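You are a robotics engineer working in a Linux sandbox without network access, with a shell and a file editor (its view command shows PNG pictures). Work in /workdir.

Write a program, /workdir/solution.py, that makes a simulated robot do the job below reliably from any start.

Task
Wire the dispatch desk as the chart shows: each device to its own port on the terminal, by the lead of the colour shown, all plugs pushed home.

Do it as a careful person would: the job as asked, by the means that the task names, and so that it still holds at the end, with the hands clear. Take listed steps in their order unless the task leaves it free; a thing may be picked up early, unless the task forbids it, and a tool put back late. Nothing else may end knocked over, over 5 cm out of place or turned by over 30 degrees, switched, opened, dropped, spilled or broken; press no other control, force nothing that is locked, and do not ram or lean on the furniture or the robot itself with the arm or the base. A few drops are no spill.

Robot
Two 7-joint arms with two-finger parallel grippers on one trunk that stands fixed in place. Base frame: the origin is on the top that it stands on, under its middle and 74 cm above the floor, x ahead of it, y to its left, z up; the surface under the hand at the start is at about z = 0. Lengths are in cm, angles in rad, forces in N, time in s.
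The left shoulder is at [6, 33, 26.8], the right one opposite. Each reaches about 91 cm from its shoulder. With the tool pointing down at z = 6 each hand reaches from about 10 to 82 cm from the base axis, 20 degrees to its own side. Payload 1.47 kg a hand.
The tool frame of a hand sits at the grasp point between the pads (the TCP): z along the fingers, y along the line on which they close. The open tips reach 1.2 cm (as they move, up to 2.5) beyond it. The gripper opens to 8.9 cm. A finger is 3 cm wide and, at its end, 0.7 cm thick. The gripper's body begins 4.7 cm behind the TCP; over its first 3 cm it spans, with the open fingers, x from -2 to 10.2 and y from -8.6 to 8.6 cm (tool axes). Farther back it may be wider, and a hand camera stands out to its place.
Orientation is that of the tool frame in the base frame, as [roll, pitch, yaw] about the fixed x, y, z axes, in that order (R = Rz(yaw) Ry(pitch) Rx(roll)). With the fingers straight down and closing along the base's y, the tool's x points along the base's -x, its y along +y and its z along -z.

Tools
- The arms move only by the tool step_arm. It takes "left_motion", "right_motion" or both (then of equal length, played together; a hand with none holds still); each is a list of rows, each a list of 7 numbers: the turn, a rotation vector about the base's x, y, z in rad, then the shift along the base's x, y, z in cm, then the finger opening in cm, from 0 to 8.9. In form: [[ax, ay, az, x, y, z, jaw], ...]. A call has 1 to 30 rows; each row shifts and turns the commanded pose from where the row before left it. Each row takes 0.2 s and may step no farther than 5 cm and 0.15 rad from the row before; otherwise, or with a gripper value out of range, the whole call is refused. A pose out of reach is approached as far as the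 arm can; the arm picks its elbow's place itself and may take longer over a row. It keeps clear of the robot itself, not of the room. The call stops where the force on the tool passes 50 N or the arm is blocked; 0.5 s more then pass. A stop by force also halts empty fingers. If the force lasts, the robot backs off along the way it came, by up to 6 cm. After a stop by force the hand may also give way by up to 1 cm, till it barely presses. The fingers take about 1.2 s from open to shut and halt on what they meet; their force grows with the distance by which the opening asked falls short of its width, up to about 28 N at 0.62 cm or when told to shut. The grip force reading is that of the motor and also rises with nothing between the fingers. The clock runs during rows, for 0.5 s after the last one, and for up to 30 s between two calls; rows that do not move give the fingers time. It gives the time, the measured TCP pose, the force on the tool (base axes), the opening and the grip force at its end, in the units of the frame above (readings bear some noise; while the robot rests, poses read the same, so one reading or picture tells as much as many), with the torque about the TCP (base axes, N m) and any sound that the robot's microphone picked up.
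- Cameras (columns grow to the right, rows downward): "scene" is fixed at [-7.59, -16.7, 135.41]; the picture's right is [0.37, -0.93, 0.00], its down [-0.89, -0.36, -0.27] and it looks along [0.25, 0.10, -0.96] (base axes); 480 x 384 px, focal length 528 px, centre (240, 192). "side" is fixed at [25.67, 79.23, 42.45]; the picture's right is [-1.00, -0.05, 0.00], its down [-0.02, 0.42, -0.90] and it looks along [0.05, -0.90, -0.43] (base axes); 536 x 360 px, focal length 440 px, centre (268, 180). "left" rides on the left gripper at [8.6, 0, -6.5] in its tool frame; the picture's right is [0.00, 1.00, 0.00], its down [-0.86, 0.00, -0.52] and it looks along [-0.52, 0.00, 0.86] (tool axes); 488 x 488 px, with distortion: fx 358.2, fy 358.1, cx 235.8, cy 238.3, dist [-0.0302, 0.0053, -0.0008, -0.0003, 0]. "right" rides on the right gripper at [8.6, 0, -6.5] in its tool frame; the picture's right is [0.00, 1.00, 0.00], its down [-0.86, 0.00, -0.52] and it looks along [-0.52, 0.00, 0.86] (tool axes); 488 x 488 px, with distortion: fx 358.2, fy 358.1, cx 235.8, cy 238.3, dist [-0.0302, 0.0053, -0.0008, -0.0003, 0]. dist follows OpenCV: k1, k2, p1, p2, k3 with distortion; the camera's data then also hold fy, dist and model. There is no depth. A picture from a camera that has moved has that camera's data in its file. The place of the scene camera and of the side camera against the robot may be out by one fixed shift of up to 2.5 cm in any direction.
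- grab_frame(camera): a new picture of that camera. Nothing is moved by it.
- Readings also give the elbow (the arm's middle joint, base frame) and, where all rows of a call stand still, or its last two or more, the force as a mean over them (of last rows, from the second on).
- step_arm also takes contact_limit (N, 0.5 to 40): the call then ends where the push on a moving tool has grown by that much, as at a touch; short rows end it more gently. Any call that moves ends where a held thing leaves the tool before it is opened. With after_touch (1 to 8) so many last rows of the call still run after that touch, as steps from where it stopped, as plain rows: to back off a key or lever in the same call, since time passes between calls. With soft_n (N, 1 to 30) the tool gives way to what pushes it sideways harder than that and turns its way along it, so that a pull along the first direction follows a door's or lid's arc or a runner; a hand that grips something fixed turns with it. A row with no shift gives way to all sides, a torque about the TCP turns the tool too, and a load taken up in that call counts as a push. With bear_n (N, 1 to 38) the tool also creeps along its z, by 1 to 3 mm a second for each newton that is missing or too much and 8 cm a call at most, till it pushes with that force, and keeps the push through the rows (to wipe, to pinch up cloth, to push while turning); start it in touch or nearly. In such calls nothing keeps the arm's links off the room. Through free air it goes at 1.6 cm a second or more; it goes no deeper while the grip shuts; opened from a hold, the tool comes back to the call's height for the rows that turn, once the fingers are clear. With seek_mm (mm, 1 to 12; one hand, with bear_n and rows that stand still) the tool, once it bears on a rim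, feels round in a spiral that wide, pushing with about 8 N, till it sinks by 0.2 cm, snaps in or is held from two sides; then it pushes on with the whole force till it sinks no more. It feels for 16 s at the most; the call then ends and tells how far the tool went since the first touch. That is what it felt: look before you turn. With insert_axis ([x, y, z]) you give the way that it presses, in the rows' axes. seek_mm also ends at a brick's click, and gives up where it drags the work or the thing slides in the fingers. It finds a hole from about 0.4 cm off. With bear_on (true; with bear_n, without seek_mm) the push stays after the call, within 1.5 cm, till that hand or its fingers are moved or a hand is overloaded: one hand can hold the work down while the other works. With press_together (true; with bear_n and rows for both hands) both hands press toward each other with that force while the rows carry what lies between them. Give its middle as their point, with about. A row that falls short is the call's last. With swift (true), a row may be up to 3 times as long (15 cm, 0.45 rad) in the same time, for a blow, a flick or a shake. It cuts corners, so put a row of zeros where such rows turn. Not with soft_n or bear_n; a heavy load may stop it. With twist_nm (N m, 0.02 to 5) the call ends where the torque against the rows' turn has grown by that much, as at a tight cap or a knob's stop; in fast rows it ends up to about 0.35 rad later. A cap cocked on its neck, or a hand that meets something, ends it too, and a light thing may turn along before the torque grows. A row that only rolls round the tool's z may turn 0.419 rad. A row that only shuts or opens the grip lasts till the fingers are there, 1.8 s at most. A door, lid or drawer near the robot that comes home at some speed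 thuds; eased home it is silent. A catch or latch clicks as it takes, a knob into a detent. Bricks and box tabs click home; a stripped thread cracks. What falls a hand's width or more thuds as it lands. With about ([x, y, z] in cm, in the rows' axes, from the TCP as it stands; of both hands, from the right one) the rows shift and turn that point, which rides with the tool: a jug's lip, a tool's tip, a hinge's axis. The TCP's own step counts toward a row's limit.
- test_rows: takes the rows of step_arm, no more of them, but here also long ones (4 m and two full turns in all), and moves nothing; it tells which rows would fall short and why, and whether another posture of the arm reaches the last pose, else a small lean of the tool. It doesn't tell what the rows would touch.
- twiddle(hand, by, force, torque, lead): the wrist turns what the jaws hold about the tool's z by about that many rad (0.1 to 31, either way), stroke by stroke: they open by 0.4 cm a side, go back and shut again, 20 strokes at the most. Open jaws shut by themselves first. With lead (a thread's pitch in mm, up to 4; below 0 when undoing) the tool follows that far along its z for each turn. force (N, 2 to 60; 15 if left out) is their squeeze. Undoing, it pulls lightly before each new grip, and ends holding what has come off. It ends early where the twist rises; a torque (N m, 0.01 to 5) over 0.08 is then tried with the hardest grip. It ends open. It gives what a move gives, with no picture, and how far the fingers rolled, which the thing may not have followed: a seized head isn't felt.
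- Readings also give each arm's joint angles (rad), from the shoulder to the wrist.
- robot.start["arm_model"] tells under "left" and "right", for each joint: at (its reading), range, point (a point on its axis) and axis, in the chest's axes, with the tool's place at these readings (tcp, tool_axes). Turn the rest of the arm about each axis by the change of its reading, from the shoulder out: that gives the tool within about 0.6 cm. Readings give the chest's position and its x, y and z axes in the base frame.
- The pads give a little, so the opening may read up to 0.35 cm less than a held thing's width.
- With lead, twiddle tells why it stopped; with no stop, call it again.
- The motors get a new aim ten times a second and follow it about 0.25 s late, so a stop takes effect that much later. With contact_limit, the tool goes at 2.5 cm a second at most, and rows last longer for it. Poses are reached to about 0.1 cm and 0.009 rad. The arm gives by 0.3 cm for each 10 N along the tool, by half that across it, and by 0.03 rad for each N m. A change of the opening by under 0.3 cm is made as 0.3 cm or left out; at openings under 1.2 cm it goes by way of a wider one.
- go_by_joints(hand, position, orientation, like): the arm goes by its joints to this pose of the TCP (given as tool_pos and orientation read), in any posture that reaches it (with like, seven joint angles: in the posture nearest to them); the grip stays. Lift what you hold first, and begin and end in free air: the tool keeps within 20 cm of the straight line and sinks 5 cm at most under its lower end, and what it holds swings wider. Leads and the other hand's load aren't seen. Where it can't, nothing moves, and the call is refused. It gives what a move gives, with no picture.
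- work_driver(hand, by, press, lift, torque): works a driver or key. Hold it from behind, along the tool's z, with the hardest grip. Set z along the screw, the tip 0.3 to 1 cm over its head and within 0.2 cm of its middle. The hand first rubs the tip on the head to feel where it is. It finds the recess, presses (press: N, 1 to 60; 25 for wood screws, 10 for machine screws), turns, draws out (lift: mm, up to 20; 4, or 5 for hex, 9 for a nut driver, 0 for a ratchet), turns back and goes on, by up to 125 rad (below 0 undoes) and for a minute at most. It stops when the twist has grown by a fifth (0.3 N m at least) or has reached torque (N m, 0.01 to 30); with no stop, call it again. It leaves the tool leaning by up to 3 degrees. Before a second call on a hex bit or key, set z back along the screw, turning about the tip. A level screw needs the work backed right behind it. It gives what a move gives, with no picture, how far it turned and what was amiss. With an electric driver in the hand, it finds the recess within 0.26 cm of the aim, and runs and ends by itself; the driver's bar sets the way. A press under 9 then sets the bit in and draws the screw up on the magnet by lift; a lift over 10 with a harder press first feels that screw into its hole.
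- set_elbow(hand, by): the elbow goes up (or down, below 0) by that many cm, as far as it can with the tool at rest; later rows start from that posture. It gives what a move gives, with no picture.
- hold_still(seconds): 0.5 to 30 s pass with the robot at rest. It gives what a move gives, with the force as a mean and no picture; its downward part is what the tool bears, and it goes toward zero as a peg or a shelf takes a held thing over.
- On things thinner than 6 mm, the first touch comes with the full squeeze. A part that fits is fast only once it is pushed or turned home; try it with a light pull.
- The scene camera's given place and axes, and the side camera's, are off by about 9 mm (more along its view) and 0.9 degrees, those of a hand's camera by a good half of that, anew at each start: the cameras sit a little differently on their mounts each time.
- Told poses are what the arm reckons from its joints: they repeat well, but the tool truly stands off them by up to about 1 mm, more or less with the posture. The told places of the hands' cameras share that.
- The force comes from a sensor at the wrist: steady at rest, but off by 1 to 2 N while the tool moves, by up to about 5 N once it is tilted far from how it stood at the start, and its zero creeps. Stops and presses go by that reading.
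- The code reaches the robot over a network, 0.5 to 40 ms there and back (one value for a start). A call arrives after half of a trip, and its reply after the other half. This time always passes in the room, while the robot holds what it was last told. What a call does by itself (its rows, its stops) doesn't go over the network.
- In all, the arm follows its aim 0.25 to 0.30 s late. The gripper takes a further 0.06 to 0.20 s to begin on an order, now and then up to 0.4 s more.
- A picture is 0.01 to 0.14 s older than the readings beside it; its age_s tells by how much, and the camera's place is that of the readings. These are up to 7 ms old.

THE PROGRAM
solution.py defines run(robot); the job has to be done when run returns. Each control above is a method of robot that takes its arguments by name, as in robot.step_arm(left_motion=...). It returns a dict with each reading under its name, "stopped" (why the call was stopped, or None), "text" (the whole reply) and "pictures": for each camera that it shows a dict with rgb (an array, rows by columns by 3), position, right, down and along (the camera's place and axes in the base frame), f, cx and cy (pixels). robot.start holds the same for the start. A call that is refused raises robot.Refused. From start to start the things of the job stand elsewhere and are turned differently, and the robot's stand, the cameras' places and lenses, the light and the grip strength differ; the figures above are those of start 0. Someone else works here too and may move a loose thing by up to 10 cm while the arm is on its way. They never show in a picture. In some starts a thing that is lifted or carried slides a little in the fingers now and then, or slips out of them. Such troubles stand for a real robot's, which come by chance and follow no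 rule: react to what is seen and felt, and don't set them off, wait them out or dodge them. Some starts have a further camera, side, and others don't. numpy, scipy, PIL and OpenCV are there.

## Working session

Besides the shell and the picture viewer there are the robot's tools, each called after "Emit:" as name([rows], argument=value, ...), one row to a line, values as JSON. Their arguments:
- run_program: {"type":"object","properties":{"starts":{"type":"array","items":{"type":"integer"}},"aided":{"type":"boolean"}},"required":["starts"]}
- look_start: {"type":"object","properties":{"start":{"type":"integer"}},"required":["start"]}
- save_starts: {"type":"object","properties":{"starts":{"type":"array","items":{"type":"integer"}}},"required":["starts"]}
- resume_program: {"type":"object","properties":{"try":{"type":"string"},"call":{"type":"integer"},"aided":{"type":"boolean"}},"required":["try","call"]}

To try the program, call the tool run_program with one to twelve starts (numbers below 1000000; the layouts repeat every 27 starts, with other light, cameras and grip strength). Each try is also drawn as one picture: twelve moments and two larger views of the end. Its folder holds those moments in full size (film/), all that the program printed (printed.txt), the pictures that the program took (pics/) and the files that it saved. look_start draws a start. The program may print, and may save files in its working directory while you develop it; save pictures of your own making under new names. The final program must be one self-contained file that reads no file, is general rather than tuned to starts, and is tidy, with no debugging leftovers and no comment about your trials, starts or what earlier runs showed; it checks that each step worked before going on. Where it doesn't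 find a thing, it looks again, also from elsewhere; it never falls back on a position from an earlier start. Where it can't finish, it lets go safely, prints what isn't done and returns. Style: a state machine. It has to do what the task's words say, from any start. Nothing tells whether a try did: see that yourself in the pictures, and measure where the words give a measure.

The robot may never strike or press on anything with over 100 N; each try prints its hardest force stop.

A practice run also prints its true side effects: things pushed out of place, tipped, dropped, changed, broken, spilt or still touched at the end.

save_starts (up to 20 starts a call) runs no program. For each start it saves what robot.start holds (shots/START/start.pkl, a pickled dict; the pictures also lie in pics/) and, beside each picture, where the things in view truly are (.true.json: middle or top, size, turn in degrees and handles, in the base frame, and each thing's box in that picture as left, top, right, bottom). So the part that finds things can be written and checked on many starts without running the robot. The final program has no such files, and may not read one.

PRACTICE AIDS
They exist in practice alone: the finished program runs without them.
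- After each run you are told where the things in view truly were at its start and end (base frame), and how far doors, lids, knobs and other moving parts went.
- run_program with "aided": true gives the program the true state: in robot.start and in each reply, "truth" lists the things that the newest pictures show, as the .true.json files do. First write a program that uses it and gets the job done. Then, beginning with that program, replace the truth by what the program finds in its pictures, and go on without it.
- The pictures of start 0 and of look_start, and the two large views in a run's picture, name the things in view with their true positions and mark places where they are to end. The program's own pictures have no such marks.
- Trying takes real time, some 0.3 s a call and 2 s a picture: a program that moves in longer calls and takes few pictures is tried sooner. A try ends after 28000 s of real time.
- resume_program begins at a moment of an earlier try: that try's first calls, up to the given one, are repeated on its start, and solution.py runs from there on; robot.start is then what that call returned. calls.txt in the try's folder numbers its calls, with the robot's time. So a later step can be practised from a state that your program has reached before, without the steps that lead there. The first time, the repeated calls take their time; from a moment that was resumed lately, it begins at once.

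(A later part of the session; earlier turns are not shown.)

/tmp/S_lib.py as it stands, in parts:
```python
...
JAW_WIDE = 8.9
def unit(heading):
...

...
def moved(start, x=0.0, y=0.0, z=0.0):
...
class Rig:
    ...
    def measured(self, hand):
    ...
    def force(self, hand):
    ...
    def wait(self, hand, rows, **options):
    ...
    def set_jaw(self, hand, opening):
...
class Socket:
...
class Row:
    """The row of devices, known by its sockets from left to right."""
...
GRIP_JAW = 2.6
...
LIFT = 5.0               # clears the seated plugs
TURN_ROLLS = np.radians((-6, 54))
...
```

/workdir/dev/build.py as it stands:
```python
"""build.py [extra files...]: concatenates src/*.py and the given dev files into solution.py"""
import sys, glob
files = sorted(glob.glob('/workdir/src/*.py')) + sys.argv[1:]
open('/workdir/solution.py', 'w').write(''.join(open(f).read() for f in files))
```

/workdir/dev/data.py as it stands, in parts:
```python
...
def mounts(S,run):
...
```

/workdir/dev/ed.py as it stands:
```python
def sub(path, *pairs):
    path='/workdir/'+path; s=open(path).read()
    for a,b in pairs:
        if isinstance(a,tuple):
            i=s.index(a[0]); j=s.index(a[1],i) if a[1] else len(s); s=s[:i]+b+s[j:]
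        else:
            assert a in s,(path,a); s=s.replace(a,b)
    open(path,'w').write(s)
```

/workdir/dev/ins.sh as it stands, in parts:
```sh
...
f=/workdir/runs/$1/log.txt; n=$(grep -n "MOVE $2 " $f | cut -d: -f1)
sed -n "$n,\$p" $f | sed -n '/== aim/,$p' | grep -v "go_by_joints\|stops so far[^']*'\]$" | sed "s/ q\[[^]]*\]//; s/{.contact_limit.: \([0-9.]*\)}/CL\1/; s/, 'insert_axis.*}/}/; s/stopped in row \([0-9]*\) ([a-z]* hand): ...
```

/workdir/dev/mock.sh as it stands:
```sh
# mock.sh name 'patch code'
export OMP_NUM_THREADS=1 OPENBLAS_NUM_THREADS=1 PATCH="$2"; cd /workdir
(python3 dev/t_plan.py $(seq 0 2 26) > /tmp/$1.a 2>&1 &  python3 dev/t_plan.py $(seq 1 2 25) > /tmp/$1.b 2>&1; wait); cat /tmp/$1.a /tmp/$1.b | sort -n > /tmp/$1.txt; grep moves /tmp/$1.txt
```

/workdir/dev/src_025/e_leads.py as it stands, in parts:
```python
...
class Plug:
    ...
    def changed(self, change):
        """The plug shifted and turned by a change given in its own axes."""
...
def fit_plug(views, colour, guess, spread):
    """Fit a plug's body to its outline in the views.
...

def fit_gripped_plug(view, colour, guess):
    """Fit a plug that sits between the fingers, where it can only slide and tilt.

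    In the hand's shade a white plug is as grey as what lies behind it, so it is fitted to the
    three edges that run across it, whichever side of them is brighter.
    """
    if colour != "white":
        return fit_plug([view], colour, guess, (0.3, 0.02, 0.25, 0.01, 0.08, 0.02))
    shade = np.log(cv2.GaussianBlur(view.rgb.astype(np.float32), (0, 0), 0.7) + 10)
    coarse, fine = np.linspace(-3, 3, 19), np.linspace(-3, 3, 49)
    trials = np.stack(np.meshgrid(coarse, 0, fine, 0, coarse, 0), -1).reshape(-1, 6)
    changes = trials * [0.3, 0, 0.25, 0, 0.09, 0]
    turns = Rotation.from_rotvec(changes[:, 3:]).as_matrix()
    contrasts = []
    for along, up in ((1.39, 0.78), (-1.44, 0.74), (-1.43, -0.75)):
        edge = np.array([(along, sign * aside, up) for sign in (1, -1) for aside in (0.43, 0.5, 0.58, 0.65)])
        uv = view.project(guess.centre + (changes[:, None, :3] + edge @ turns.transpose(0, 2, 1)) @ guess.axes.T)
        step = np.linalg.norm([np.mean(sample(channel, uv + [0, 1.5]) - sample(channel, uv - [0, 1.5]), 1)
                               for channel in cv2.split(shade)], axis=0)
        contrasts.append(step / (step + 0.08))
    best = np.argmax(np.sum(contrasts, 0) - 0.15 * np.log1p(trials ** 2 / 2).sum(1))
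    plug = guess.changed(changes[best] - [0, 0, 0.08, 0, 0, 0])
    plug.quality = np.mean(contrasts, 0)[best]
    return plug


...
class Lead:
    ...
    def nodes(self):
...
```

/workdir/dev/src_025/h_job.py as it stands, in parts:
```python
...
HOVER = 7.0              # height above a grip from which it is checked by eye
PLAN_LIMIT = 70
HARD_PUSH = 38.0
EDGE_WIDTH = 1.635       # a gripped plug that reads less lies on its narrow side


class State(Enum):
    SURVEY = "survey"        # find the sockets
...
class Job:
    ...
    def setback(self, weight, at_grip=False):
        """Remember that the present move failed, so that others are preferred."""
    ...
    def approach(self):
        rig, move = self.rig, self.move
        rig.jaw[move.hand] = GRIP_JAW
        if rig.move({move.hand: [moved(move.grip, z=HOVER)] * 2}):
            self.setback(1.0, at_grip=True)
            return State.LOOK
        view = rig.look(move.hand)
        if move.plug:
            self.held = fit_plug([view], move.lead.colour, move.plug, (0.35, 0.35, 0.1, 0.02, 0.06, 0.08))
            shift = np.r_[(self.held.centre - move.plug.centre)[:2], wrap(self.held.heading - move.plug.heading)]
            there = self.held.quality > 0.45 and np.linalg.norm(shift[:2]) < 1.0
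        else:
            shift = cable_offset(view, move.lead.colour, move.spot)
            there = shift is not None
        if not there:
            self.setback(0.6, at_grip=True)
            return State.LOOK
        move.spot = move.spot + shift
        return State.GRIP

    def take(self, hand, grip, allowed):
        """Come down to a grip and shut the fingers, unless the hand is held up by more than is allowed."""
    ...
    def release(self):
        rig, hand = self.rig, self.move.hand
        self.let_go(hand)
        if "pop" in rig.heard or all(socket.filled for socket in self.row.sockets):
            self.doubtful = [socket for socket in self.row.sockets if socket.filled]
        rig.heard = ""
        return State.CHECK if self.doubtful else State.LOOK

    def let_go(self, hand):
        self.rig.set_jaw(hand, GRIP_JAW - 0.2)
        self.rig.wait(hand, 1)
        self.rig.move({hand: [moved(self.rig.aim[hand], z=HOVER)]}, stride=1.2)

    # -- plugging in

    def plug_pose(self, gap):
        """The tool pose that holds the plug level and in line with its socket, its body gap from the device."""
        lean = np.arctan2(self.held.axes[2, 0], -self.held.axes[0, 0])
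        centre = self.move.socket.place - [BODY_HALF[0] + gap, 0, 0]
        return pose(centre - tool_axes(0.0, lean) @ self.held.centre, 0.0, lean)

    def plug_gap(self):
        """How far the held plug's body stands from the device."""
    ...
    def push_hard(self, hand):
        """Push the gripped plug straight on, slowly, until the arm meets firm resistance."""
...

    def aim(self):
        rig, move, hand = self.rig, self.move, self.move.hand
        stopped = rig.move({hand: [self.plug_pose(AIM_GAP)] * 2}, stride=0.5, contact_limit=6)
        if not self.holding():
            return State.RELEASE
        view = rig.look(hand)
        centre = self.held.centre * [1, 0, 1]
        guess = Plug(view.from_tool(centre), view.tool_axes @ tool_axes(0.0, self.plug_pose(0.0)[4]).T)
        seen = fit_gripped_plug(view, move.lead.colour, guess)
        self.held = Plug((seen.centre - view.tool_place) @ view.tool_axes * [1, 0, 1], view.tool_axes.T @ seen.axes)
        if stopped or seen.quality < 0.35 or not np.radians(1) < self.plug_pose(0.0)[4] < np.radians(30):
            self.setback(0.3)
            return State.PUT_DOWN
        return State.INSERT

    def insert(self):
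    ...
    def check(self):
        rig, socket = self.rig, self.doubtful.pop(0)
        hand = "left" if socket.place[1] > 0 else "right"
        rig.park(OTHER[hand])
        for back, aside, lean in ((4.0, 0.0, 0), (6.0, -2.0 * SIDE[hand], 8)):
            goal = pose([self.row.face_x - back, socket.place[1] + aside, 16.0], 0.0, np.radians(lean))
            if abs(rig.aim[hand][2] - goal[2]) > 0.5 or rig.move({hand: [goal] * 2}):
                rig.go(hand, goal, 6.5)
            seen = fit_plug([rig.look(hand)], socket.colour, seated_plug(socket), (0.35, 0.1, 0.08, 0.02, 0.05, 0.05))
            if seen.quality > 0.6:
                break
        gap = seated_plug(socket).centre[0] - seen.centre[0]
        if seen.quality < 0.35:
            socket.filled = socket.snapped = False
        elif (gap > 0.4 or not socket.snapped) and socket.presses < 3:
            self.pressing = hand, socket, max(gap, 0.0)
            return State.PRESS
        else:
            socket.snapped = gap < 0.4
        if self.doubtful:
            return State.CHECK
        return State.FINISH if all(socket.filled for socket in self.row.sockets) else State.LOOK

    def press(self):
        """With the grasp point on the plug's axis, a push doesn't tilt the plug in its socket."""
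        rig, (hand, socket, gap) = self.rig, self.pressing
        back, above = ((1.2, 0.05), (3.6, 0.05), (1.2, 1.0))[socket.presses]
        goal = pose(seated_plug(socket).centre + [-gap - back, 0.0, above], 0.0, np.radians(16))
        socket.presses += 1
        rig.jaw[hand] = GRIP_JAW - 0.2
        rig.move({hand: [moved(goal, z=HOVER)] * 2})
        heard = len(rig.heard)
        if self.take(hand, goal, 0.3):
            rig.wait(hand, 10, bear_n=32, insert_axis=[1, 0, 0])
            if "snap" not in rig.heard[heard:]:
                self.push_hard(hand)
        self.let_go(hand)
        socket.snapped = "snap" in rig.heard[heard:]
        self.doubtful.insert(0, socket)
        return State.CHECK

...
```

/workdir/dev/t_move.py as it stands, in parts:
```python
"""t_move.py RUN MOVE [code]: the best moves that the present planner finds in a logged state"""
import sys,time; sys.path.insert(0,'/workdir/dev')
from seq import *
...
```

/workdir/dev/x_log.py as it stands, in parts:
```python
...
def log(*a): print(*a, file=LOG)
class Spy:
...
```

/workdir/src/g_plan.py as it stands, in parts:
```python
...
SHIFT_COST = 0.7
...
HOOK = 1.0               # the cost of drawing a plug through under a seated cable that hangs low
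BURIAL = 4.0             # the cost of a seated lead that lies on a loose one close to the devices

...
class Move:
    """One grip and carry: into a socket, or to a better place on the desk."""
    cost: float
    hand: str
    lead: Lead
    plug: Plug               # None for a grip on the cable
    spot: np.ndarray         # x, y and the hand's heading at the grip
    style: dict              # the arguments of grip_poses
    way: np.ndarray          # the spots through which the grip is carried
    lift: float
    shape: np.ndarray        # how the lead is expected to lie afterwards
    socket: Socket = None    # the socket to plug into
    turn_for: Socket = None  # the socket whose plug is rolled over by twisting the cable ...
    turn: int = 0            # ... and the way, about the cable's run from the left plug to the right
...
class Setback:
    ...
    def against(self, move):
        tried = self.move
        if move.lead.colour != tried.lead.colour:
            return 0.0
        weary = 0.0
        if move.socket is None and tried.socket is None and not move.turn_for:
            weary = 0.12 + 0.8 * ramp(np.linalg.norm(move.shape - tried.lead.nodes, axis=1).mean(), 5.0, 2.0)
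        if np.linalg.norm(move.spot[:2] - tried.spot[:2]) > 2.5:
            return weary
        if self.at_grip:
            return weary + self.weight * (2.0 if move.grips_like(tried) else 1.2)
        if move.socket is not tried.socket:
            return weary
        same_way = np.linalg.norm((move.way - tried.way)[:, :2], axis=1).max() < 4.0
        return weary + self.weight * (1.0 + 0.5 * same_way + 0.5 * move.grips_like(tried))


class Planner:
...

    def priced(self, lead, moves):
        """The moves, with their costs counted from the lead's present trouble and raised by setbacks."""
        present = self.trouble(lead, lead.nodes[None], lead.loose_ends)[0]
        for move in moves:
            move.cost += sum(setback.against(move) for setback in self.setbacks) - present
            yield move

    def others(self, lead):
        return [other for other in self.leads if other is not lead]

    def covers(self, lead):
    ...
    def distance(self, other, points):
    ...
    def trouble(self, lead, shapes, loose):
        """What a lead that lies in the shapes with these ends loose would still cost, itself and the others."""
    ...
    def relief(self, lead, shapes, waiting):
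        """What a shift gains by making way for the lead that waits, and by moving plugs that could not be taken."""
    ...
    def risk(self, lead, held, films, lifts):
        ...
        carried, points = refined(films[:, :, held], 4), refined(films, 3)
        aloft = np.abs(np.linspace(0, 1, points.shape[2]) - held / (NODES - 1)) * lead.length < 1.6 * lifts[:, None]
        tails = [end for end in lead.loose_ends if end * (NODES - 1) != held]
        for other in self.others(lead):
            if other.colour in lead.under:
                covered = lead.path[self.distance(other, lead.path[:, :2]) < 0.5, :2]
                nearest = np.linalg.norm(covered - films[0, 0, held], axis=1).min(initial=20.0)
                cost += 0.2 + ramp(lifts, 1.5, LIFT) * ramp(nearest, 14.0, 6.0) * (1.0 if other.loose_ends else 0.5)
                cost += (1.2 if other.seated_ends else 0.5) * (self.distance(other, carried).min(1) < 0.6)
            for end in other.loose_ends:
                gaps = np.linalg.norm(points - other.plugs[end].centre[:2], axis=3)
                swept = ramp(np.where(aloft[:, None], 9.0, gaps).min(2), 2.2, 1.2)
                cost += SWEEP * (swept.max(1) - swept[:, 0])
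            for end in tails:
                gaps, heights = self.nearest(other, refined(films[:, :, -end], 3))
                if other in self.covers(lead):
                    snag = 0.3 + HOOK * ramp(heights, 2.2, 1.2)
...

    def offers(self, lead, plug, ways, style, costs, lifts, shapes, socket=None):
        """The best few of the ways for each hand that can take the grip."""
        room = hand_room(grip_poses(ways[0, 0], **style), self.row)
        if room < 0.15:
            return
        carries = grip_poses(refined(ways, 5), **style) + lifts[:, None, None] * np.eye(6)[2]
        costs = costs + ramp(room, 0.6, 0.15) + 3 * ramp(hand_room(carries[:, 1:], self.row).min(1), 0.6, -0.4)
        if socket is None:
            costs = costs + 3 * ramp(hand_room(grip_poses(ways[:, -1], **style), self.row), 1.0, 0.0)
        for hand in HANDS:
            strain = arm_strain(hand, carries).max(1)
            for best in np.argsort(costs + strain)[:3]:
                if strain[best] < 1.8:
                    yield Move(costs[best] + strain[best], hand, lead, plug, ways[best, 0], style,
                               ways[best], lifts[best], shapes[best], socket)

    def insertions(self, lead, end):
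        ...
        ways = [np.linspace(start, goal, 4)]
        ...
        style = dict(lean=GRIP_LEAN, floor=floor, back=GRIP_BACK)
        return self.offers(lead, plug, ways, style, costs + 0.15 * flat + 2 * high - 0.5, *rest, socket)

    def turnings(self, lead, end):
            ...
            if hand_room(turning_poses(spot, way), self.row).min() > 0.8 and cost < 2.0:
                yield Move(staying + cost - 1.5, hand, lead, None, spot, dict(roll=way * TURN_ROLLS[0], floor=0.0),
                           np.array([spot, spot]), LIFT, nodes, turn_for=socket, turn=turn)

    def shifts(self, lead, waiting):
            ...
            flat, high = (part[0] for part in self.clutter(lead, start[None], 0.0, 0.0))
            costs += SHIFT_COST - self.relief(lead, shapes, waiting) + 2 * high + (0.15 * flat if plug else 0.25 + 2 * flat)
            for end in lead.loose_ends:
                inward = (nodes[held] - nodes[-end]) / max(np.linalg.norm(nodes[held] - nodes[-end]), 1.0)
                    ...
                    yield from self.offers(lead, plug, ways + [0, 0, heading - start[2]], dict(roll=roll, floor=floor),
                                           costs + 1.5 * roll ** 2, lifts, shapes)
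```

```bash
cd /workdir && cat > /tmp/e1.py <<'EOF'
import sys; sys.path.insert(0,'/workdir/dev')
from ed import sub
sub('src/e_leads.py',
('''def fit_gripped_plug(''','''def fit_lying_plug(view, colour, guess):
    """Fit a plug on the desk, where it lies flat unless its cable holds it up on an edge."""
    flat = fit_plug([view], colour, guess, (0.35, 0.35, 0.1, 0.02, 0.06, 0.08))
    if flat.quality > 0.5:
        return flat
    rolled = [fit_plug([view], colour, guess.changed(np.array([0, 0, 0.25, roll, 0, 0])), (0.35, 0.35, 0.1, 0.15, 0.1, 0.12))
              for roll in (0.6, -0.6)]
    return max([flat, *(plug for plug in rolled if plug.quality > 0.55)], key=lambda plug: plug.quality)


def fit_gripped_plug('''))
sub('src/g_plan.py',
('''BURIAL = 4.0 ''','''LINK = 2.0               # the cost of carrying a lead over a loose one that lies on it, which links the two
BURIAL = 4.0 '''),
('''    cost: float
    hand: str
''','''    cost: float
    hindrance: float         # how much other leads are in the fingers' way
    hand: str
'''),
("weary = 0.12 + 0.8","weary = 0.16 + 0.8"),
(('    def priced(','    def others('),'''    def priced(self, lead, moves):
        """The moves, with their costs counted from the lead's present trouble; a doubtful move's gain counts less."""
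        present = self.trouble(lead, lead.nodes[None], lead.loose_ends)[0]
        for move in moves:
            change = move.cost - present
            doubt = move.hindrance + sum(setback.against(move) for setback in self.setbacks)
            move.cost = doubt + max(change, change * np.exp(-doubt / 2))
            yield move

'''),
("(1.2 if other.seated_ends else 0.5) * (self.distance(other, carried)","(LINK if other.loose_ends else 1.2) * (self.distance(other, carried)"),
("def offers(self, lead, plug, ways, style, costs, lifts, shapes, socket=None):","def offers(self, lead, plug, ways, style, hindrance, costs, lifts, shapes, socket=None):"),
("yield Move(costs[best] + strain[best], hand, lead,","yield Move(costs[best] + strain[best], hindrance, hand, lead,"),
("style, costs + 0.15 * flat + 2 * high - 0.5, *rest, socket)","style, 0.15 * flat + 2 * high, costs - 0.5, *rest, socket)"),
('''                yield Move(staying + cost - 1.5, hand, lead, None, spot, dict(roll=way * TURN_ROLLS[0], floor=0.0),
                           np.array([spot, spot]), LIFT, nodes, turn_for=socket, turn=turn)''',
'''                style = dict(roll=way * TURN_ROLLS[0], floor=0.0)
                yield Move(staying + cost - 1.5, 0.0, hand, lead, None, spot, style, np.array([spot, spot]), LIFT, nodes,
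                           turn_for=socket, turn=turn)'''),
('''            costs += SHIFT_COST - self.relief(lead, shapes, waiting) + 2 * high + (0.15 * flat if plug else 0.25 + 2 * flat)
''','''            hindrance = 2 * high + (0.15 if plug else 2.0) * flat
            costs += SHIFT_COST + 0.25 * (plug is None) - self.relief(lead, shapes, waiting)
'''),
("                                           costs + 1.5 * roll ** 2, lifts, shapes)","                                           hindrance, costs + 1.5 * roll ** 2, lifts, shapes)"))
sub('src/h_job.py',
("fit_plug([view], move.lead.colour, move.plug, (0.35, 0.35, 0.1, 0.02, 0.06, 0.08))","fit_lying_plug(view, move.lead.colour, move.plug)"),
(('    def let_go(','    # -- plugging in'),'''    def let_go(self, hand):
        """Open the fingers and rise; if a cable hangs on them, open wider and slide out backward."""
        rig = self.rig
        rig.set_jaw(hand, GRIP_JAW - 0.2)
        rig.wait(hand, 1)
        clear = moved(rig.aim[hand], z=HOVER)
        for opening in (4.5, JAW_WIDE):
            if not rig.move({hand: [clear]}, stride=0.5, contact_limit=5):
                return
            rig.set_jaw(hand, opening if rig.aim[hand][2] > clear[2] - HOVER / 2 else GRIP_JAW + 0.4)
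            clear = moved(clear, *(-2.5 * unit(clear[3])))
            rig.move({hand: [np.r_[clear[:2], rig.aim[hand][2:]]]}, stride=0.5, contact_limit=5)

'''),
('''    def aim(self):''','''    def push_straight(self, hand, unloaded):
        """Push the gripped plug on step by step till it snaps, giving way to side loads, which would jam it."""
        rig, heard = self.rig, len(self.rig.heard)
        for _ in range(24):
            load = rig.force(hand) - unloaded
            step = np.clip(0.012 * (HARDEST_PUSH + load[0]), 0.0, 0.15)
            goal = moved(rig.aim[hand], step, 0.012 * load[1], ARM_SAG * step + 0.024 * load[2])
            if rig.move({hand: [goal]}) or "snap" in rig.heard[heard:]:
                break
        rig.move({hand: [rig.measured(hand)]})

    def aim(self):'''),
('''HARD_PUSH = 38.0
''','''HARD_PUSH = 38.0
HARDEST_PUSH = 48.0
ARM_SAG = 0.3            # how far the tool sinks for each cm that the arm is made to push against a stop
PRESS_GRIPS = ((1.2, 0.05), (1.2, 0.7), (3.6, 0.05))    # behind and above the middle of the plug's body
'''),
(('        if seen.quality < 0.35:\n            socket.filled','        if self.doubtful:'),'''        if seen.quality > 0.35 and (gap > 0.4 or not socket.snapped) and socket.presses < len(PRESS_GRIPS):
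            self.pressing = hand, socket, max(gap, 0.0)
            return State.PRESS
        socket.filled = socket.snapped = seen.quality > 0.35 and gap < 0.4
'''),
("((1.2, 0.05), (3.6, 0.05), (1.2, 1.0))[socket.presses]","PRESS_GRIPS[socket.presses]"),
('''        heard = len(rig.heard)
        if self.take(hand, goal, 0.3):
            rig.wait(hand, 10, bear_n=32, insert_axis=[1, 0, 0])
            if "snap" not in rig.heard[heard:]:
                self.push_hard(hand)
''','''        heard, unloaded = len(rig.heard), rig.force(hand)
        if self.take(hand, goal, 0.3):
            self.push_straight(hand, unloaded)
'''))
EOF
python3 /tmp/e1.py && grep -n "Move(" dev/*.py | head; for m in 11 12 19 36 43; do echo "-- 43:$m"; python3 dev/t_move.py 025_start43 $m | head -4 | cut -c1-150; done; for m in 5 19; do echo "-- 72:$m"; python3 dev/t_move.py 025_start72 $m | head -4| cut -c1-150; done
```

```text
-- 43:11
bcL -0.87 [[25.0, 5.0, -4.0], [16.0, 10.0, -33.0]] roll 0 lift 2.0
ypR -0.75 [[6.0, -18.0, -164.0], [15.0, -13.0, -135.0]] roll 16 lift 2.0
yIR 1.08 [[6.0, -18.0, -164.0], [22.0, -28.0, -164.0], [22.0, -47.0, -98.0], [33.0, -39.0, 0.0]] roll 0 lift 5.0
rIL 2.20 [[31.0, 8.0, 90.0], [32.0, 5.0, 60.0], [33.0, 1.0, 30.0], [33.0, -2.0, 0.0]] roll 0 lift 5.0
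-- 43:12
bcL -0.88 [[25.0, 5.0, -5.0], [16.0, 10.0, -33.0]] roll 0 lift 2.0
ypR -0.43 [[6.0, -18.0, -164.0], [15.0, -13.0, -136.0]] roll 16 lift 2.0
yIR 1.13 [[6.0, -18.0, -164.0], [22.0, -28.0, -164.0], [22.0, -47.0, -99.0], [33.0, -39.0, 0.0]] roll 0 lift 5.0
rIL 2.21 [[31.0, 8.0, 89.0], [32.0, 5.0, 59.0], [33.0, 1.0, 30.0], [33.0, -2.0, 0.0]] roll 0 lift 5.0
-- 43:19
yIR 1.18 [[6.0, -18.0, -165.0], [22.0, -28.0, -165.0], [22.0, -47.0, -99.0], [33.0, -39.0, 0.0]] roll 0 lift 5.0
rIL 1.33 [[31.0, 8.0, 83.0], [32.0, 5.0, 55.0], [33.0, 1.0, 28.0], [33.0, -2.0, 0.0]] roll 0 lift 5.0
rIR 1.39 [[31.0, 8.0, 83.0], [32.0, 5.0, 55.0], [33.0, 1.0, 28.0], [33.0, -2.0, 0.0]] roll 0 lift 5.0
ypR 2.27 [[6.0, -18.0, -165.0], [15.0, -13.0, -136.0]] roll 16 lift 2.0
-- 43:36
bcL -8.80 [[29.0, 6.0, 93.0], [15.0, 14.0, 93.0]] roll 0 lift 2.0
bcR -7.49 [[29.0, 6.0, -87.0], [19.0, 6.0, -58.0]] roll 0 lift 2.0
bcL -6.15 [[28.0, 17.0, 96.0], [18.0, 17.0, 68.0]] roll 0 lift 3.5
bcL -5.62 [[28.0, 21.0, 90.0], [19.0, 16.0, 61.0]] roll 0 lift 2.0
-- 43:43
bcL -1.08 [[18.0, 17.0, 96.0], [21.0, 13.0, 96.0]] roll 0 lift 2.0
bcL -0.94 [[19.0, 14.0, 114.0], [22.0, 9.0, 114.0]] roll 0 lift 2.0
ycR -0.48 [[25.0, -11.0, -83.0], [23.0, -16.0, -83.0]] roll 0 lift 2.0
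ycL -0.48 [[25.0, -11.0, 97.0], [23.0, -16.0, 97.0]] roll 0 lift 2.0
-- 72:5
ypR -0.83 [[33.0, 10.0, -76.0], [27.0, -12.0, -76.0]] roll 16 lift 5.0
ypL -0.16 [[33.0, 10.0, 104.0], [24.0, -4.0, 104.0]] roll -16 lift 5.0
yIR 0.89 [[33.0, 10.0, -76.0], [30.0, 0.0, -76.0], [30.0, -48.0, -46.0], [34.0, -40.0, 0.0]] roll 0 lift 5.0
rIR 1.04 [[30.0, 2.0, -66.0], [30.0, -2.0, -66.0], [30.0, -9.0, -40.0], [34.0, -19.0, 0.0]] roll 0 lift 5.0
-- 72:19
bpR -2.39 [[16.0, -48.0, -252.0], [13.0, -53.0, -252.0]] roll 16 lift 2.0
ypR -0.24 [[33.0, 10.0, -76.0], [21.0, -12.0, -76.0]] roll 16 lift 5.0
ypL -0.15 [[33.0, 10.0, 104.0], [24.0, 5.0, 133.0]] roll -16 lift 5.0
ycR 2.07 [[31.0, 23.0, -80.0], [26.0, 21.0, -80.0]] roll 0 lift 2.0
```

```bash
cd /workdir && cat > /tmp/e2.py <<'EOF'
import sys; sys.path.insert(0,'/workdir/dev')
from ed import sub
sub('src/h_job.py',
(('    def let_go(','    # -- plugging in'),'''    def let_go(self, hand):
        """Open the fingers and rise; a cable that hangs on them is slipped off backward."""
        rig = self.rig
        rig.set_jaw(hand, GRIP_JAW - 0.2)
        rig.wait(hand, 1)
        clear = moved(rig.aim[hand], z=HOVER)
        rig.move({hand: [clear]}, stride=1.2)
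        if rig.force(hand)[2] < -5:
            rig.move({hand: [moved(clear, z=-3.0)]}, stride=1.2)
            rig.set_jaw(hand, GRIP_JAW + 2)
            rig.move({hand: [moved(clear, x=-4.0, z=-3.0), moved(clear, x=-4.0)]}, stride=0.5, contact_limit=8)

'''))
EOF
python3 /tmp/e2.py && cat dev/mk_resume.py | head -30; (bash dev/mock.sh m26 '' > /tmp/m26.out 2>&1 &) ; cat > dev/x_exp.py <<'EOF'

def run(robot):
    spy = Spy(robot); job = Job(spy); rig = job.rig; hand = 'right'
    socket = Socket(np.array([38.96, -19.0, 3.31]), 'slot', 'red', True); job.row = Row([socket]); job.doubtful = [socket]
    rig.mount = pickle.load(open('/workdir/runs/025_start57/mounts.pkl', 'rb')) if False else rig.mount
    rig.jaw[hand] = 6.5; job.pressing = hand, socket, 0.47
    state = State.PRESS
    while state in (State.PRESS, State.CHECK): state = getattr(job, state.value)()
    print(state, socket)
EOF
python3 dev/build.py dev/x_log.py dev/x_exp.py
```

```text
"""mk_resume.py RUN MOVE maxmoves 'python code using job': builds a solution.py that resumes before that move's plan"""
import sys,pickle,re,os,numpy as np
run='/workdir/runs/'+sys.argv[1]; k=int(sys.argv[2]); d=pickle.load(open(f'{run}/m{k:02d}.pkl','rb')); m=pickle.load(open(run+'/mounts.pkl','rb'))
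call=int(re.search(rf'MOVE {k} .* call (\d+)',open(run+'/log.txt').read()).group(1))
calls=[l.split() for l in open(run+'/calls.txt') if l[0].isdigit()]
call=max(int(c[0]) for c in calls if int(c[0])<=call and c[-1]=='grab_frame')
so=[{**{k:v for k,v in s.items() if k!='turn'},'place':s['place'].tolist(),'kind':str(s['kind']),'filled':bool(s['filled']),'snapped':bool(s['snapped']),'misses':int(s.get('misses',0))} for s in d['sockets']]
code=sys.argv[4] if len(sys.argv)>4 else 'pass'
open('/workdir/dev/x_res.py','w').write(f'''
PLAN_LIMIT = {int(sys.argv[3])+1}
def _resume(job):
    job.rig.mount = {{h: np.array(v) for h, v in { {h:m[h].tolist() for h in ('left','right')} }.items()}}
    pickle.dump(dict(job.rig.mount), open('mounts.pkl', 'wb'))
    job.row = Row([Socket(**{{**s, 'place': np.array(s['place'])}}) for s in {so}])
    exec({code!r}, {{**globals(), 'job': job}})
    state = State.LOOK
    while state:
        state = getattr(job, state.value)()
Job.run = _resume
''')
os.system('python3 /workdir/dev/build.py /workdir/dev/x_log.py /workdir/dev/x_run.py /workdir/dev/x_res.py'); print('resume at call',call)
```

Emit:
resume_program(try="025_start57", call=92)

```text
start 57: the program ran to its end; ended at 266 s after 99 calls; force stops 1, the hardest at 50 N; side effects: none; picture: runs/028_start57/film.png
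truly, at the start (base frame, cm): blue lead middle [32.5, 3.3, 0.3]; blue plug middle [35.9, 26.5, 0.8], turned -8.0 degrees; blue plug middle [29.1, -19.9, 0.8], turned 172.0 degrees; green lead middle [15.1, -14.8, 0.3]; green plug middle [15.3, 3.0, 0.8], turned -1.0 degrees; green plug middle [14.8, -32.7, 0.8], turned 179.0 degrees; red lead middle [26.0, 27.8, 0.3]; red plug middle [26.9, 45.7, 0.8], turned -3.0 degrees; red plug middle [25.1, 9.9, 0.8], turned 177.0 degrees; white lead middle [20.3, -22.7, 0.3]; white plug middle [25.9, -4.0, 0.8], turned -18.0 degrees; white plug middle [14.0, -41.1, 0.8], turned 155.0 degrees; yellow lead middle [22.1, 28.5, 0.3]; yellow plug middle [23.0, 48.2, 0.8], turned -2.0 degrees; yellow plug middle [21.3, 8.9, 0.8], turned 178.0 degrees; wiring chart middle [62.8, -1.8, 13.3], turned -87.0 degrees
truly, at the end (base frame, cm): blue lead middle [23.5, -0.4, 0.6]; blue plug middle [33.4, 20.6, 0.9], turned 153.0 degrees; blue plug middle [11.7, -20.8, 0.9], turned -59.0 degrees; green lead middle [14.7, -15.1, 0.3]; green plug middle [15.3, 2.9, 0.8], turned -2.0 degrees; green plug middle [14.6, -33.1, 0.8], turned -176.0 degrees; red lead middle [23.7, -12.9, 1.1]; red plug middle [23.4, 1.1, 0.8], turned -23.0 degrees; red plug middle [37.5, -19.0, 3.4], turned -90.0 degrees; white lead middle [16.6, -22.0, 0.3]; white plug middle [17.1, -2.4, 0.8], turned -4.0 degrees; white plug middle [13.9, -41.1, 0.8], turned 163.0 degrees; yellow lead middle [22.1, 28.5, 0.3]; yellow plug middle [23.0, 48.2, 0.8], turned -2.0 degrees; yellow plug middle [21.3, 8.9, 0.8], turned 178.0 degrees; wiring chart middle [62.8, -1.8, 13.3], turned -87.0 degrees
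State.LOOK Socket(place=array([ 38.96, -19.  ,   3.31]), kind='slot', colour='red', filled=np.False_, snapped=np.False_, presses=3, misses=0, turns=(1, -1))
```

```bash
cd /workdir && grep -v "pic p\|stops so far" runs/028_start57/log.txt | sed 's/ q\[[^]]*\]//; s/ ([0-9]*s)$//' | cut -c1-120 | head -44; grep -n "snap\|fit" runs/028_start57/log.txt | cut -c1-140
```

```text
   #1 [173.2] r [35.85, -18.98, 10.38] h0.3 l16.0 r0.1 F[-0.2, -0.6, 0.6] w2.37  
   #2 [177.2] r [35.87, -19.01, 3.39] h0.3 l15.9 r0.1 F[-0.1, -0.1, 0.4] w2.37 {'contact_limit': 4} 
   #3 [178.6] r [35.88, -19.01, 3.39] h0.3 l16.0 r0.1 F[-0.2, -0.2, 0.4] w1.66  
   #4 [179.5] r [35.88, -19.01, 3.39] h0.3 l16.0 r0.1 F[0.0, -0.4, 0.5] w1.66  
   #5 [180.3] r [35.87, -19.01, 3.39] h0.4 l15.9 r0.1 F[-2.8, 0.4, 1.1] w1.66  
   #6 [181.1] r [35.87, -19.01, 3.4] h0.5 l15.8 r-0.0 F[-6.3, -0.4, 1.2] w1.66  
   #7 [181.8] r [35.87, -19.02, 3.4] h0.6 l15.7 r-0.0 F[-8.2, 0.1, 1.8] w1.66  
   #8 [182.6] r [35.88, -19.02, 3.41] h0.6 l15.6 r-0.1 F[-11.7, -0.5, 1.8] w1.66  
   #9 [183.4] r [35.88, -19.03, 3.42] h0.7 l15.4 r-0.1 F[-12.9, 0.2, 0.6] w1.66  
   #10 [184.2] r [35.88, -19.02, 3.43] h0.7 l15.4 r-0.2 F[-17.3, -0.6, 2.5] w1.66  
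   #11 [184.9] r [35.88, -19.03, 3.44] h0.8 l15.2 r-0.2 F[-18.4, 0.2, 1.3] w1.66  
   #12 [185.7] r [35.88, -19.05, 3.44] h1.0 l15.0 r-0.3 F[-21.6, 1.7, 0.7] w1.66  
   #13 [186.5] r [35.89, -19.05, 3.44] h0.9 l15.0 r-0.4 F[-23.8, 0.5, 1.8] w1.66  
   #14 [187.2] r [35.9, -19.06, 3.45] h1.0 l14.8 r-0.4 F[-24.7, 1.2, 0.5] w1.66  
   #15 [188.1] r [36.33, -19.02, 3.47] h0.7 l14.7 r-0.6 F[-21.4, 0.7, -0.5] w1.66  
   #16 [188.9] r [36.33, -19.03, 3.47] h0.9 l14.6 r-0.6 F[-3.6, 0.2, 2.7] w1.66  
   #17 [189.8] r [36.42, -19.05, 3.46] h0.9 l14.6 r-0.6 F[-0.2, -0.5, 0.6] w2.43  
   #18 [190.6] r [36.41, -19.05, 3.46] h0.9 l14.6 r-0.6 F[-0.2, -0.3, 0.5] w2.43  
   #19 [192.4] r [36.43, -19.03, 10.5] h0.9 l14.6 r-0.6 F[-0.3, -0.4, 0.1] w2.43  
   #20 [193.7] r [36.36, -19.08, 25.06] h0.9 l14.6 r-0.5 F[-0.2, -0.5, 0.5] w2.43  
   #21 [194.8] go_by_jointsr [34.98, -19.01, 25.0] h0.2 l0.1 r0.1 F[-0.1, -0.6, 0.4] w2.43 {'hand': 'right', 'position':
   #22 [195.9] r [34.94, -19.04, 16.08] h0.2 l-0.0 r0.0 F[-0.2, -0.2, 0.6] w6.43  
   #24 [197.4] r [35.59, -18.92, 11.01] h-0.3 l15.8 r-0.2 F[-0.4, 0.1, 0.5] w2.43  
   #25 [201.5] r [35.63, -18.95, 4.06] h-0.2 l15.8 r-0.1 F[-0.3, -0.3, 0.9] w2.43 {'contact_limit': 4} 
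   #26 [202.6] r [35.61, -18.95, 4.05] h-0.1 l15.8 r-0.1 F[-0.7, -0.1, 0.7] w1.66  
   #27 [203.6] r [35.61, -18.95, 4.05] h-0.1 l15.8 r-0.1 F[-0.7, 0.0, 0.7] w1.66  
   #28 [204.4] r [35.61, -18.96, 4.05] h-0.1 l15.8 r-0.1 F[-2.7, 0.4, 1.5] w1.66  
   #29 [205.1] r [35.61, -18.96, 4.06] h-0.1 l15.6 r-0.2 F[-6.5, 0.3, 1.7] w1.66  
   #30 [205.9] r [35.61, -18.97, 4.06] h0.0 l15.6 r-0.2 F[-8.9, 0.7, 2.9] w1.66  
   #31 [206.9] r [35.62, -18.99, 4.06] h0.3 l15.5 r-0.2 F[-12.3, 0.0, 2.6] w1.66  
   #32 [207.7] r [35.62, -19.0, 4.07] h0.4 l15.4 r-0.2 F[-13.0, 1.0, 1.2] w1.66  
   #33 [208.4] r [35.63, -19.0, 4.09] h0.6 l15.2 r-0.2 F[-14.4, 1.7, 0.1] w1.66  
   #34 [209.2] r [35.63, -19.0, 4.08] h0.5 l15.2 r-0.3 F[-19.0, 1.2, 1.7] w1.66  
   #35 [210.0] r [35.63, -19.0, 4.09] h0.5 l15.1 r-0.3 F[-19.9, 2.5, -0.6] w1.66  
   #36 [210.7] r [35.63, -18.99, 4.09] h0.5 l15.0 r-0.5 F[-24.7, 1.3, 2.1] w1.66  
   #37 [211.5] r [35.64, -18.99, 4.09] h0.5 l14.8 r-0.5 F[-26.4, 0.4, 1.9] w1.66  
   #38 [212.3] r [35.65, -18.99, 4.09] h0.5 l14.6 r-0.6 F[-27.3, 1.8, -0.1] w1.66  
   #39 [213.0] r [35.66, -18.99, 4.09] h0.6 l14.5 r-0.7 F[-31.3, 2.9, 2.0] w1.66  
   #40 [213.8] r [35.68, -18.99, 4.09] h0.6 l14.3 r-0.6 F[-33.2, 1.7, 2.4] w1.66  
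   #41 [214.6] r [35.68, -18.98, 4.09] h0.6 l14.1 r-0.8 F[-34.1, 3.0, 0.7] w1.66  
   #42 [215.3] r [35.71, -19.0, 4.09] h0.7 l13.8 r-0.9 F[-38.4, 1.9, 4.6] w1.66  
   #43 [216.1] r [35.74, -19.0, 4.1] h0.7 l13.6 r-0.9 F[-38.7, 3.9, 0.2] w1.66  
   #44 [216.9] r [35.83, -18.98, 4.11] h0.7 l13.5 r-0.9 F[-39.1, 2.2, 0.8] w1.66  
   #45 [217.6] r [35.86, -18.97, 4.11] h0.6 l13.5 r-0.9 F[-39.3, 1.6, 1.4] w1.66  
30:        ['heard: snap', 'stops so far: 1, the hardest at 50 N']
```

```bash
cd /workdir && python3 - <<'EOF'
import re,glob,collections,numpy as np
Q=collections.defaultdict(list)
for f in sorted(glob.glob('runs/02[125]_*/log.txt')):
    t=open(f).read()
    for m in re.finditer(r'pic (p\d+)_\w+_check\n   fit (\w+) q([\d.]+) \[[^]]*\] d \[ *([-\d.]+)',t):
        Q[m.group(2)].append((float(m.group(3)),float(m.group(4)),f[5:16],m.group(1)))
for c,v in Q.items():
    print(c,len(v),'low',[x for x in v if x[0]<0.7]); d=np.array([x[1] for x in v if x[0]>=.7]); print('   gaps',np.percentile(d,[0,5,50,95,100]).round(2), sorted(d[d<-0.2]))
EOF
cat /tmp/m26.out
```

```text
blue 49 low []
   gaps [-0.45 -0.16 -0.07  0.04  0.1 ] [np.float64(-0.45), np.float64(-0.42)]
green 50 low [(0.0, -0.0, '025_start43', 'p331'), (0.0, -0.0, '025_start43', 'p332')]
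   gaps [-0.51 -0.13 -0.04  0.06  0.08] [np.float64(-0.51), np.float64(-0.45)]
red 56 low []
   gaps [-0.79 -0.55 -0.08  0.    0.04] [np.float64(-0.79), np.float64(-0.75), np.float64(-0.57), np.float64(-0.54), np.float64(-0.54), np.float64(-0.48), np.float64(-0.47), np.float64(-0.44), np.float64(-0.24)]
white 61 low [(0.14, -0.61, '022_start28', 'p124'), (0.1, 0.68, '022_start28', 'p125'), (0.59, -0.43, '022_start47', 'p113'), (0.36, -0.6, '022_start47', 'p114')]
   gaps [-0.58 -0.52 -0.09 -0.02  0.01] [np.float64(-0.58), np.float64(-0.56), np.float64(-0.53), np.float64(-0.52), np.float64(-0.46), np.float64(-0.42), np.float64(-0.4), np.float64(-0.37)]
yellow 46 low []
   gaps [-0.15 -0.08 -0.04  0.02  0.03] []
```

```bash
cd /workdir && grep -h -B8 -A3 "d \[-0.24 \|d \[-0.37 " runs/02[125]_*/log.txt | grep -A3 -B8 "_check" | grep "fit\|heard\|== " | cut -c1-120; n=$(grep -n "== press" runs/025_start34/log.txt | head -1 | cut -d: -f1); sed -n "$((n-3)),+70p" runs/025_start34/log.txt | grep "fit\|heard\|== " | cut -c1-120
```

```text
== check
   fit red q1.00 [ 37.31 -11.98   3.34] d [-0.24  0.02 -0.01] [-0.19  2.29  0.91]
== press
== check
   fit white q0.95 [37.18 -5.56  3.54] d [-0.37  0.07  0.07] [ 1.03  0.23 -2.09]
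== press
   fit red q1.00 [ 37.01 -11.98   3.33] d [-0.54  0.03 -0.02] [-0.42  1.45 -0.51]
== press
== check
   fit red q1.00 [ 36.98 -12.03   3.32] d [-0.57 -0.03 -0.04] [-0.16  2.09  1.15]
== press
== check
   fit red q1.00 [ 37.31 -11.98   3.34] d [-0.24  0.02 -0.01] [-0.19  2.29  0.91]
== press
        ['heard: snap', 'stops so far: 3, the hardest at 52 N']
```

```bash
cd /workdir && cat > /tmp/e3.py <<'EOF'
import sys; sys.path.insert(0,'/workdir/dev')
from ed import sub
sub('src/h_job.py',
("socket.filled = socket.snapped = seen.quality > 0.35 and gap < 0.4","socket.filled = socket.snapped = seen.quality > 0.35 and (socket.snapped or gap < 0.2)"),
('''        self.let_go(hand)
        socket.snapped = "snap" in rig.heard[heard:]
''','''        self.let_go(hand)
        socket.snapped |= "snap" in rig.heard[heard:]
'''),
("(gap > 0.4 or not socket.snapped)","(gap > 0.3 or not socket.snapped)"))
EOF
python3 /tmp/e3.py; sleep 200; cat /tmp/m26.out; cut -c1-150 /tmp/m26.txt
```

```text
moves 185 buried 0
moves 192 buried 0
0 rp16 wc bp28 bp16 wI wI rp28 rI rI bI bI yI(0.4) yI gI gI 39s
moves 185 buried 0
moves 192 buried 0
1 rp22 rp yp16 bI bI gp22 gI gI wI wI yI yI rI rI 38s
2 rp28 bI bI. wI. wI. rI rI gI gI yI(0.4) yI 31s
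3 bc wp28 wI wI rI rI yI yI bc gI(0.5) gI bI bI 40s
4 wc rp yp bp(2.3) bc wI(1.0) wI yI(0.5) yI bp rp rI(0.9). rI(1.3) bI bI gI gI 55s
5 bp gp28 wI wI yI yI bp16 rp16(2.2) rc bI rI rI bI gI gI 42s
6 bc bp wI wI rI rI bI(1.5) bI(0.7) yp16(2.4) yI yI 26s
7 wp16 yp bI bI gI gI yI yI rI. rI wI wI 36s
8 gc wp16 bp22 rc bI bI. gp. wI. wI. yI(0.3). yI. rp gI gI rI rI 50s
9 bp16 yp22 wI rp16 wI yI(0.9). yI bc rI rI bI bI gI gI 43s
10 bI bI. wI. wI. yp16 gI rI. rI gI yI yI 32s
11 wp16 gp16 bp28 bc rI rI wc(2.1) gI(0.7) gI wp16 bI bI wI wI yp yI(1.0) yI(1.4) 57s
12 bI bI. wp16. wI. wI. rI. rc. rI. yp gI gI yp16(2.6) yI(0.6) yI 41s
13 wc yp28 rp bp16 yp bI bI wI wI gI gI rI(1.2) rI yp(2.8) yI yI 54s
14 rp22 rp bI bI wI wI yI yI gI rI. rI gI 36s
15 yp16 wp16 yc bI bI wI(1.3) wc wI rI rI yI(0.5) yI gI gI 45s
16 gp22 bc bp16 wp28 wI wI yI rp16 rI(0.8). yI(0.8) rI bI bI gI gI 49s
17 wp16 rp16 rp bI bI gp gI gI rI rI yI(0.4) yI wI wI 43s
18 rp16 bc wI wI rI rI yI bI yI bI gI gI 34s
19 rp28 bI. wI. wI. gp16. rI(0.7) bI rI gI gI yp16(2.4) yI yI 34s
20 rc wp bp28 gp16 bI(1.7) bI gI(1.5).. gI wI wI rI rI yI(1.6) yp yI 43s
21 bc rp28 wp16 gc bI(1.8). bI. wI. wI. rI(1.9) rI gI gI yI(1.2) yI 52s
22 bp28 yp16 wI wI yI rp22 yI rI rI bI bI gI gI 43s
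23 wp gp16 bc wI wI(1.9) bp rI rI gp22 gI gI yI yI bI bI 73s
24 wp16 yp16 bI bI wI wI rI(0.3) rc rI gI gI yp16 yI yI 69s
25 bp22 wp bp16 yI yI rp16 bI wI wI rI rI bI gI gI 65s
26 bp16 rc rc yc gp gI(1.0).. gI rc bI bI wI wI rI rI yI(1.5) yI 88s
```

```bash
cd /workdir && cp -r src dev/src_029 && python3 dev/build.py dev/x_log.py dev/x_run.py && python3 -m pyflakes solution.py 2>/dev/null | head
```

```text
(no output)
```

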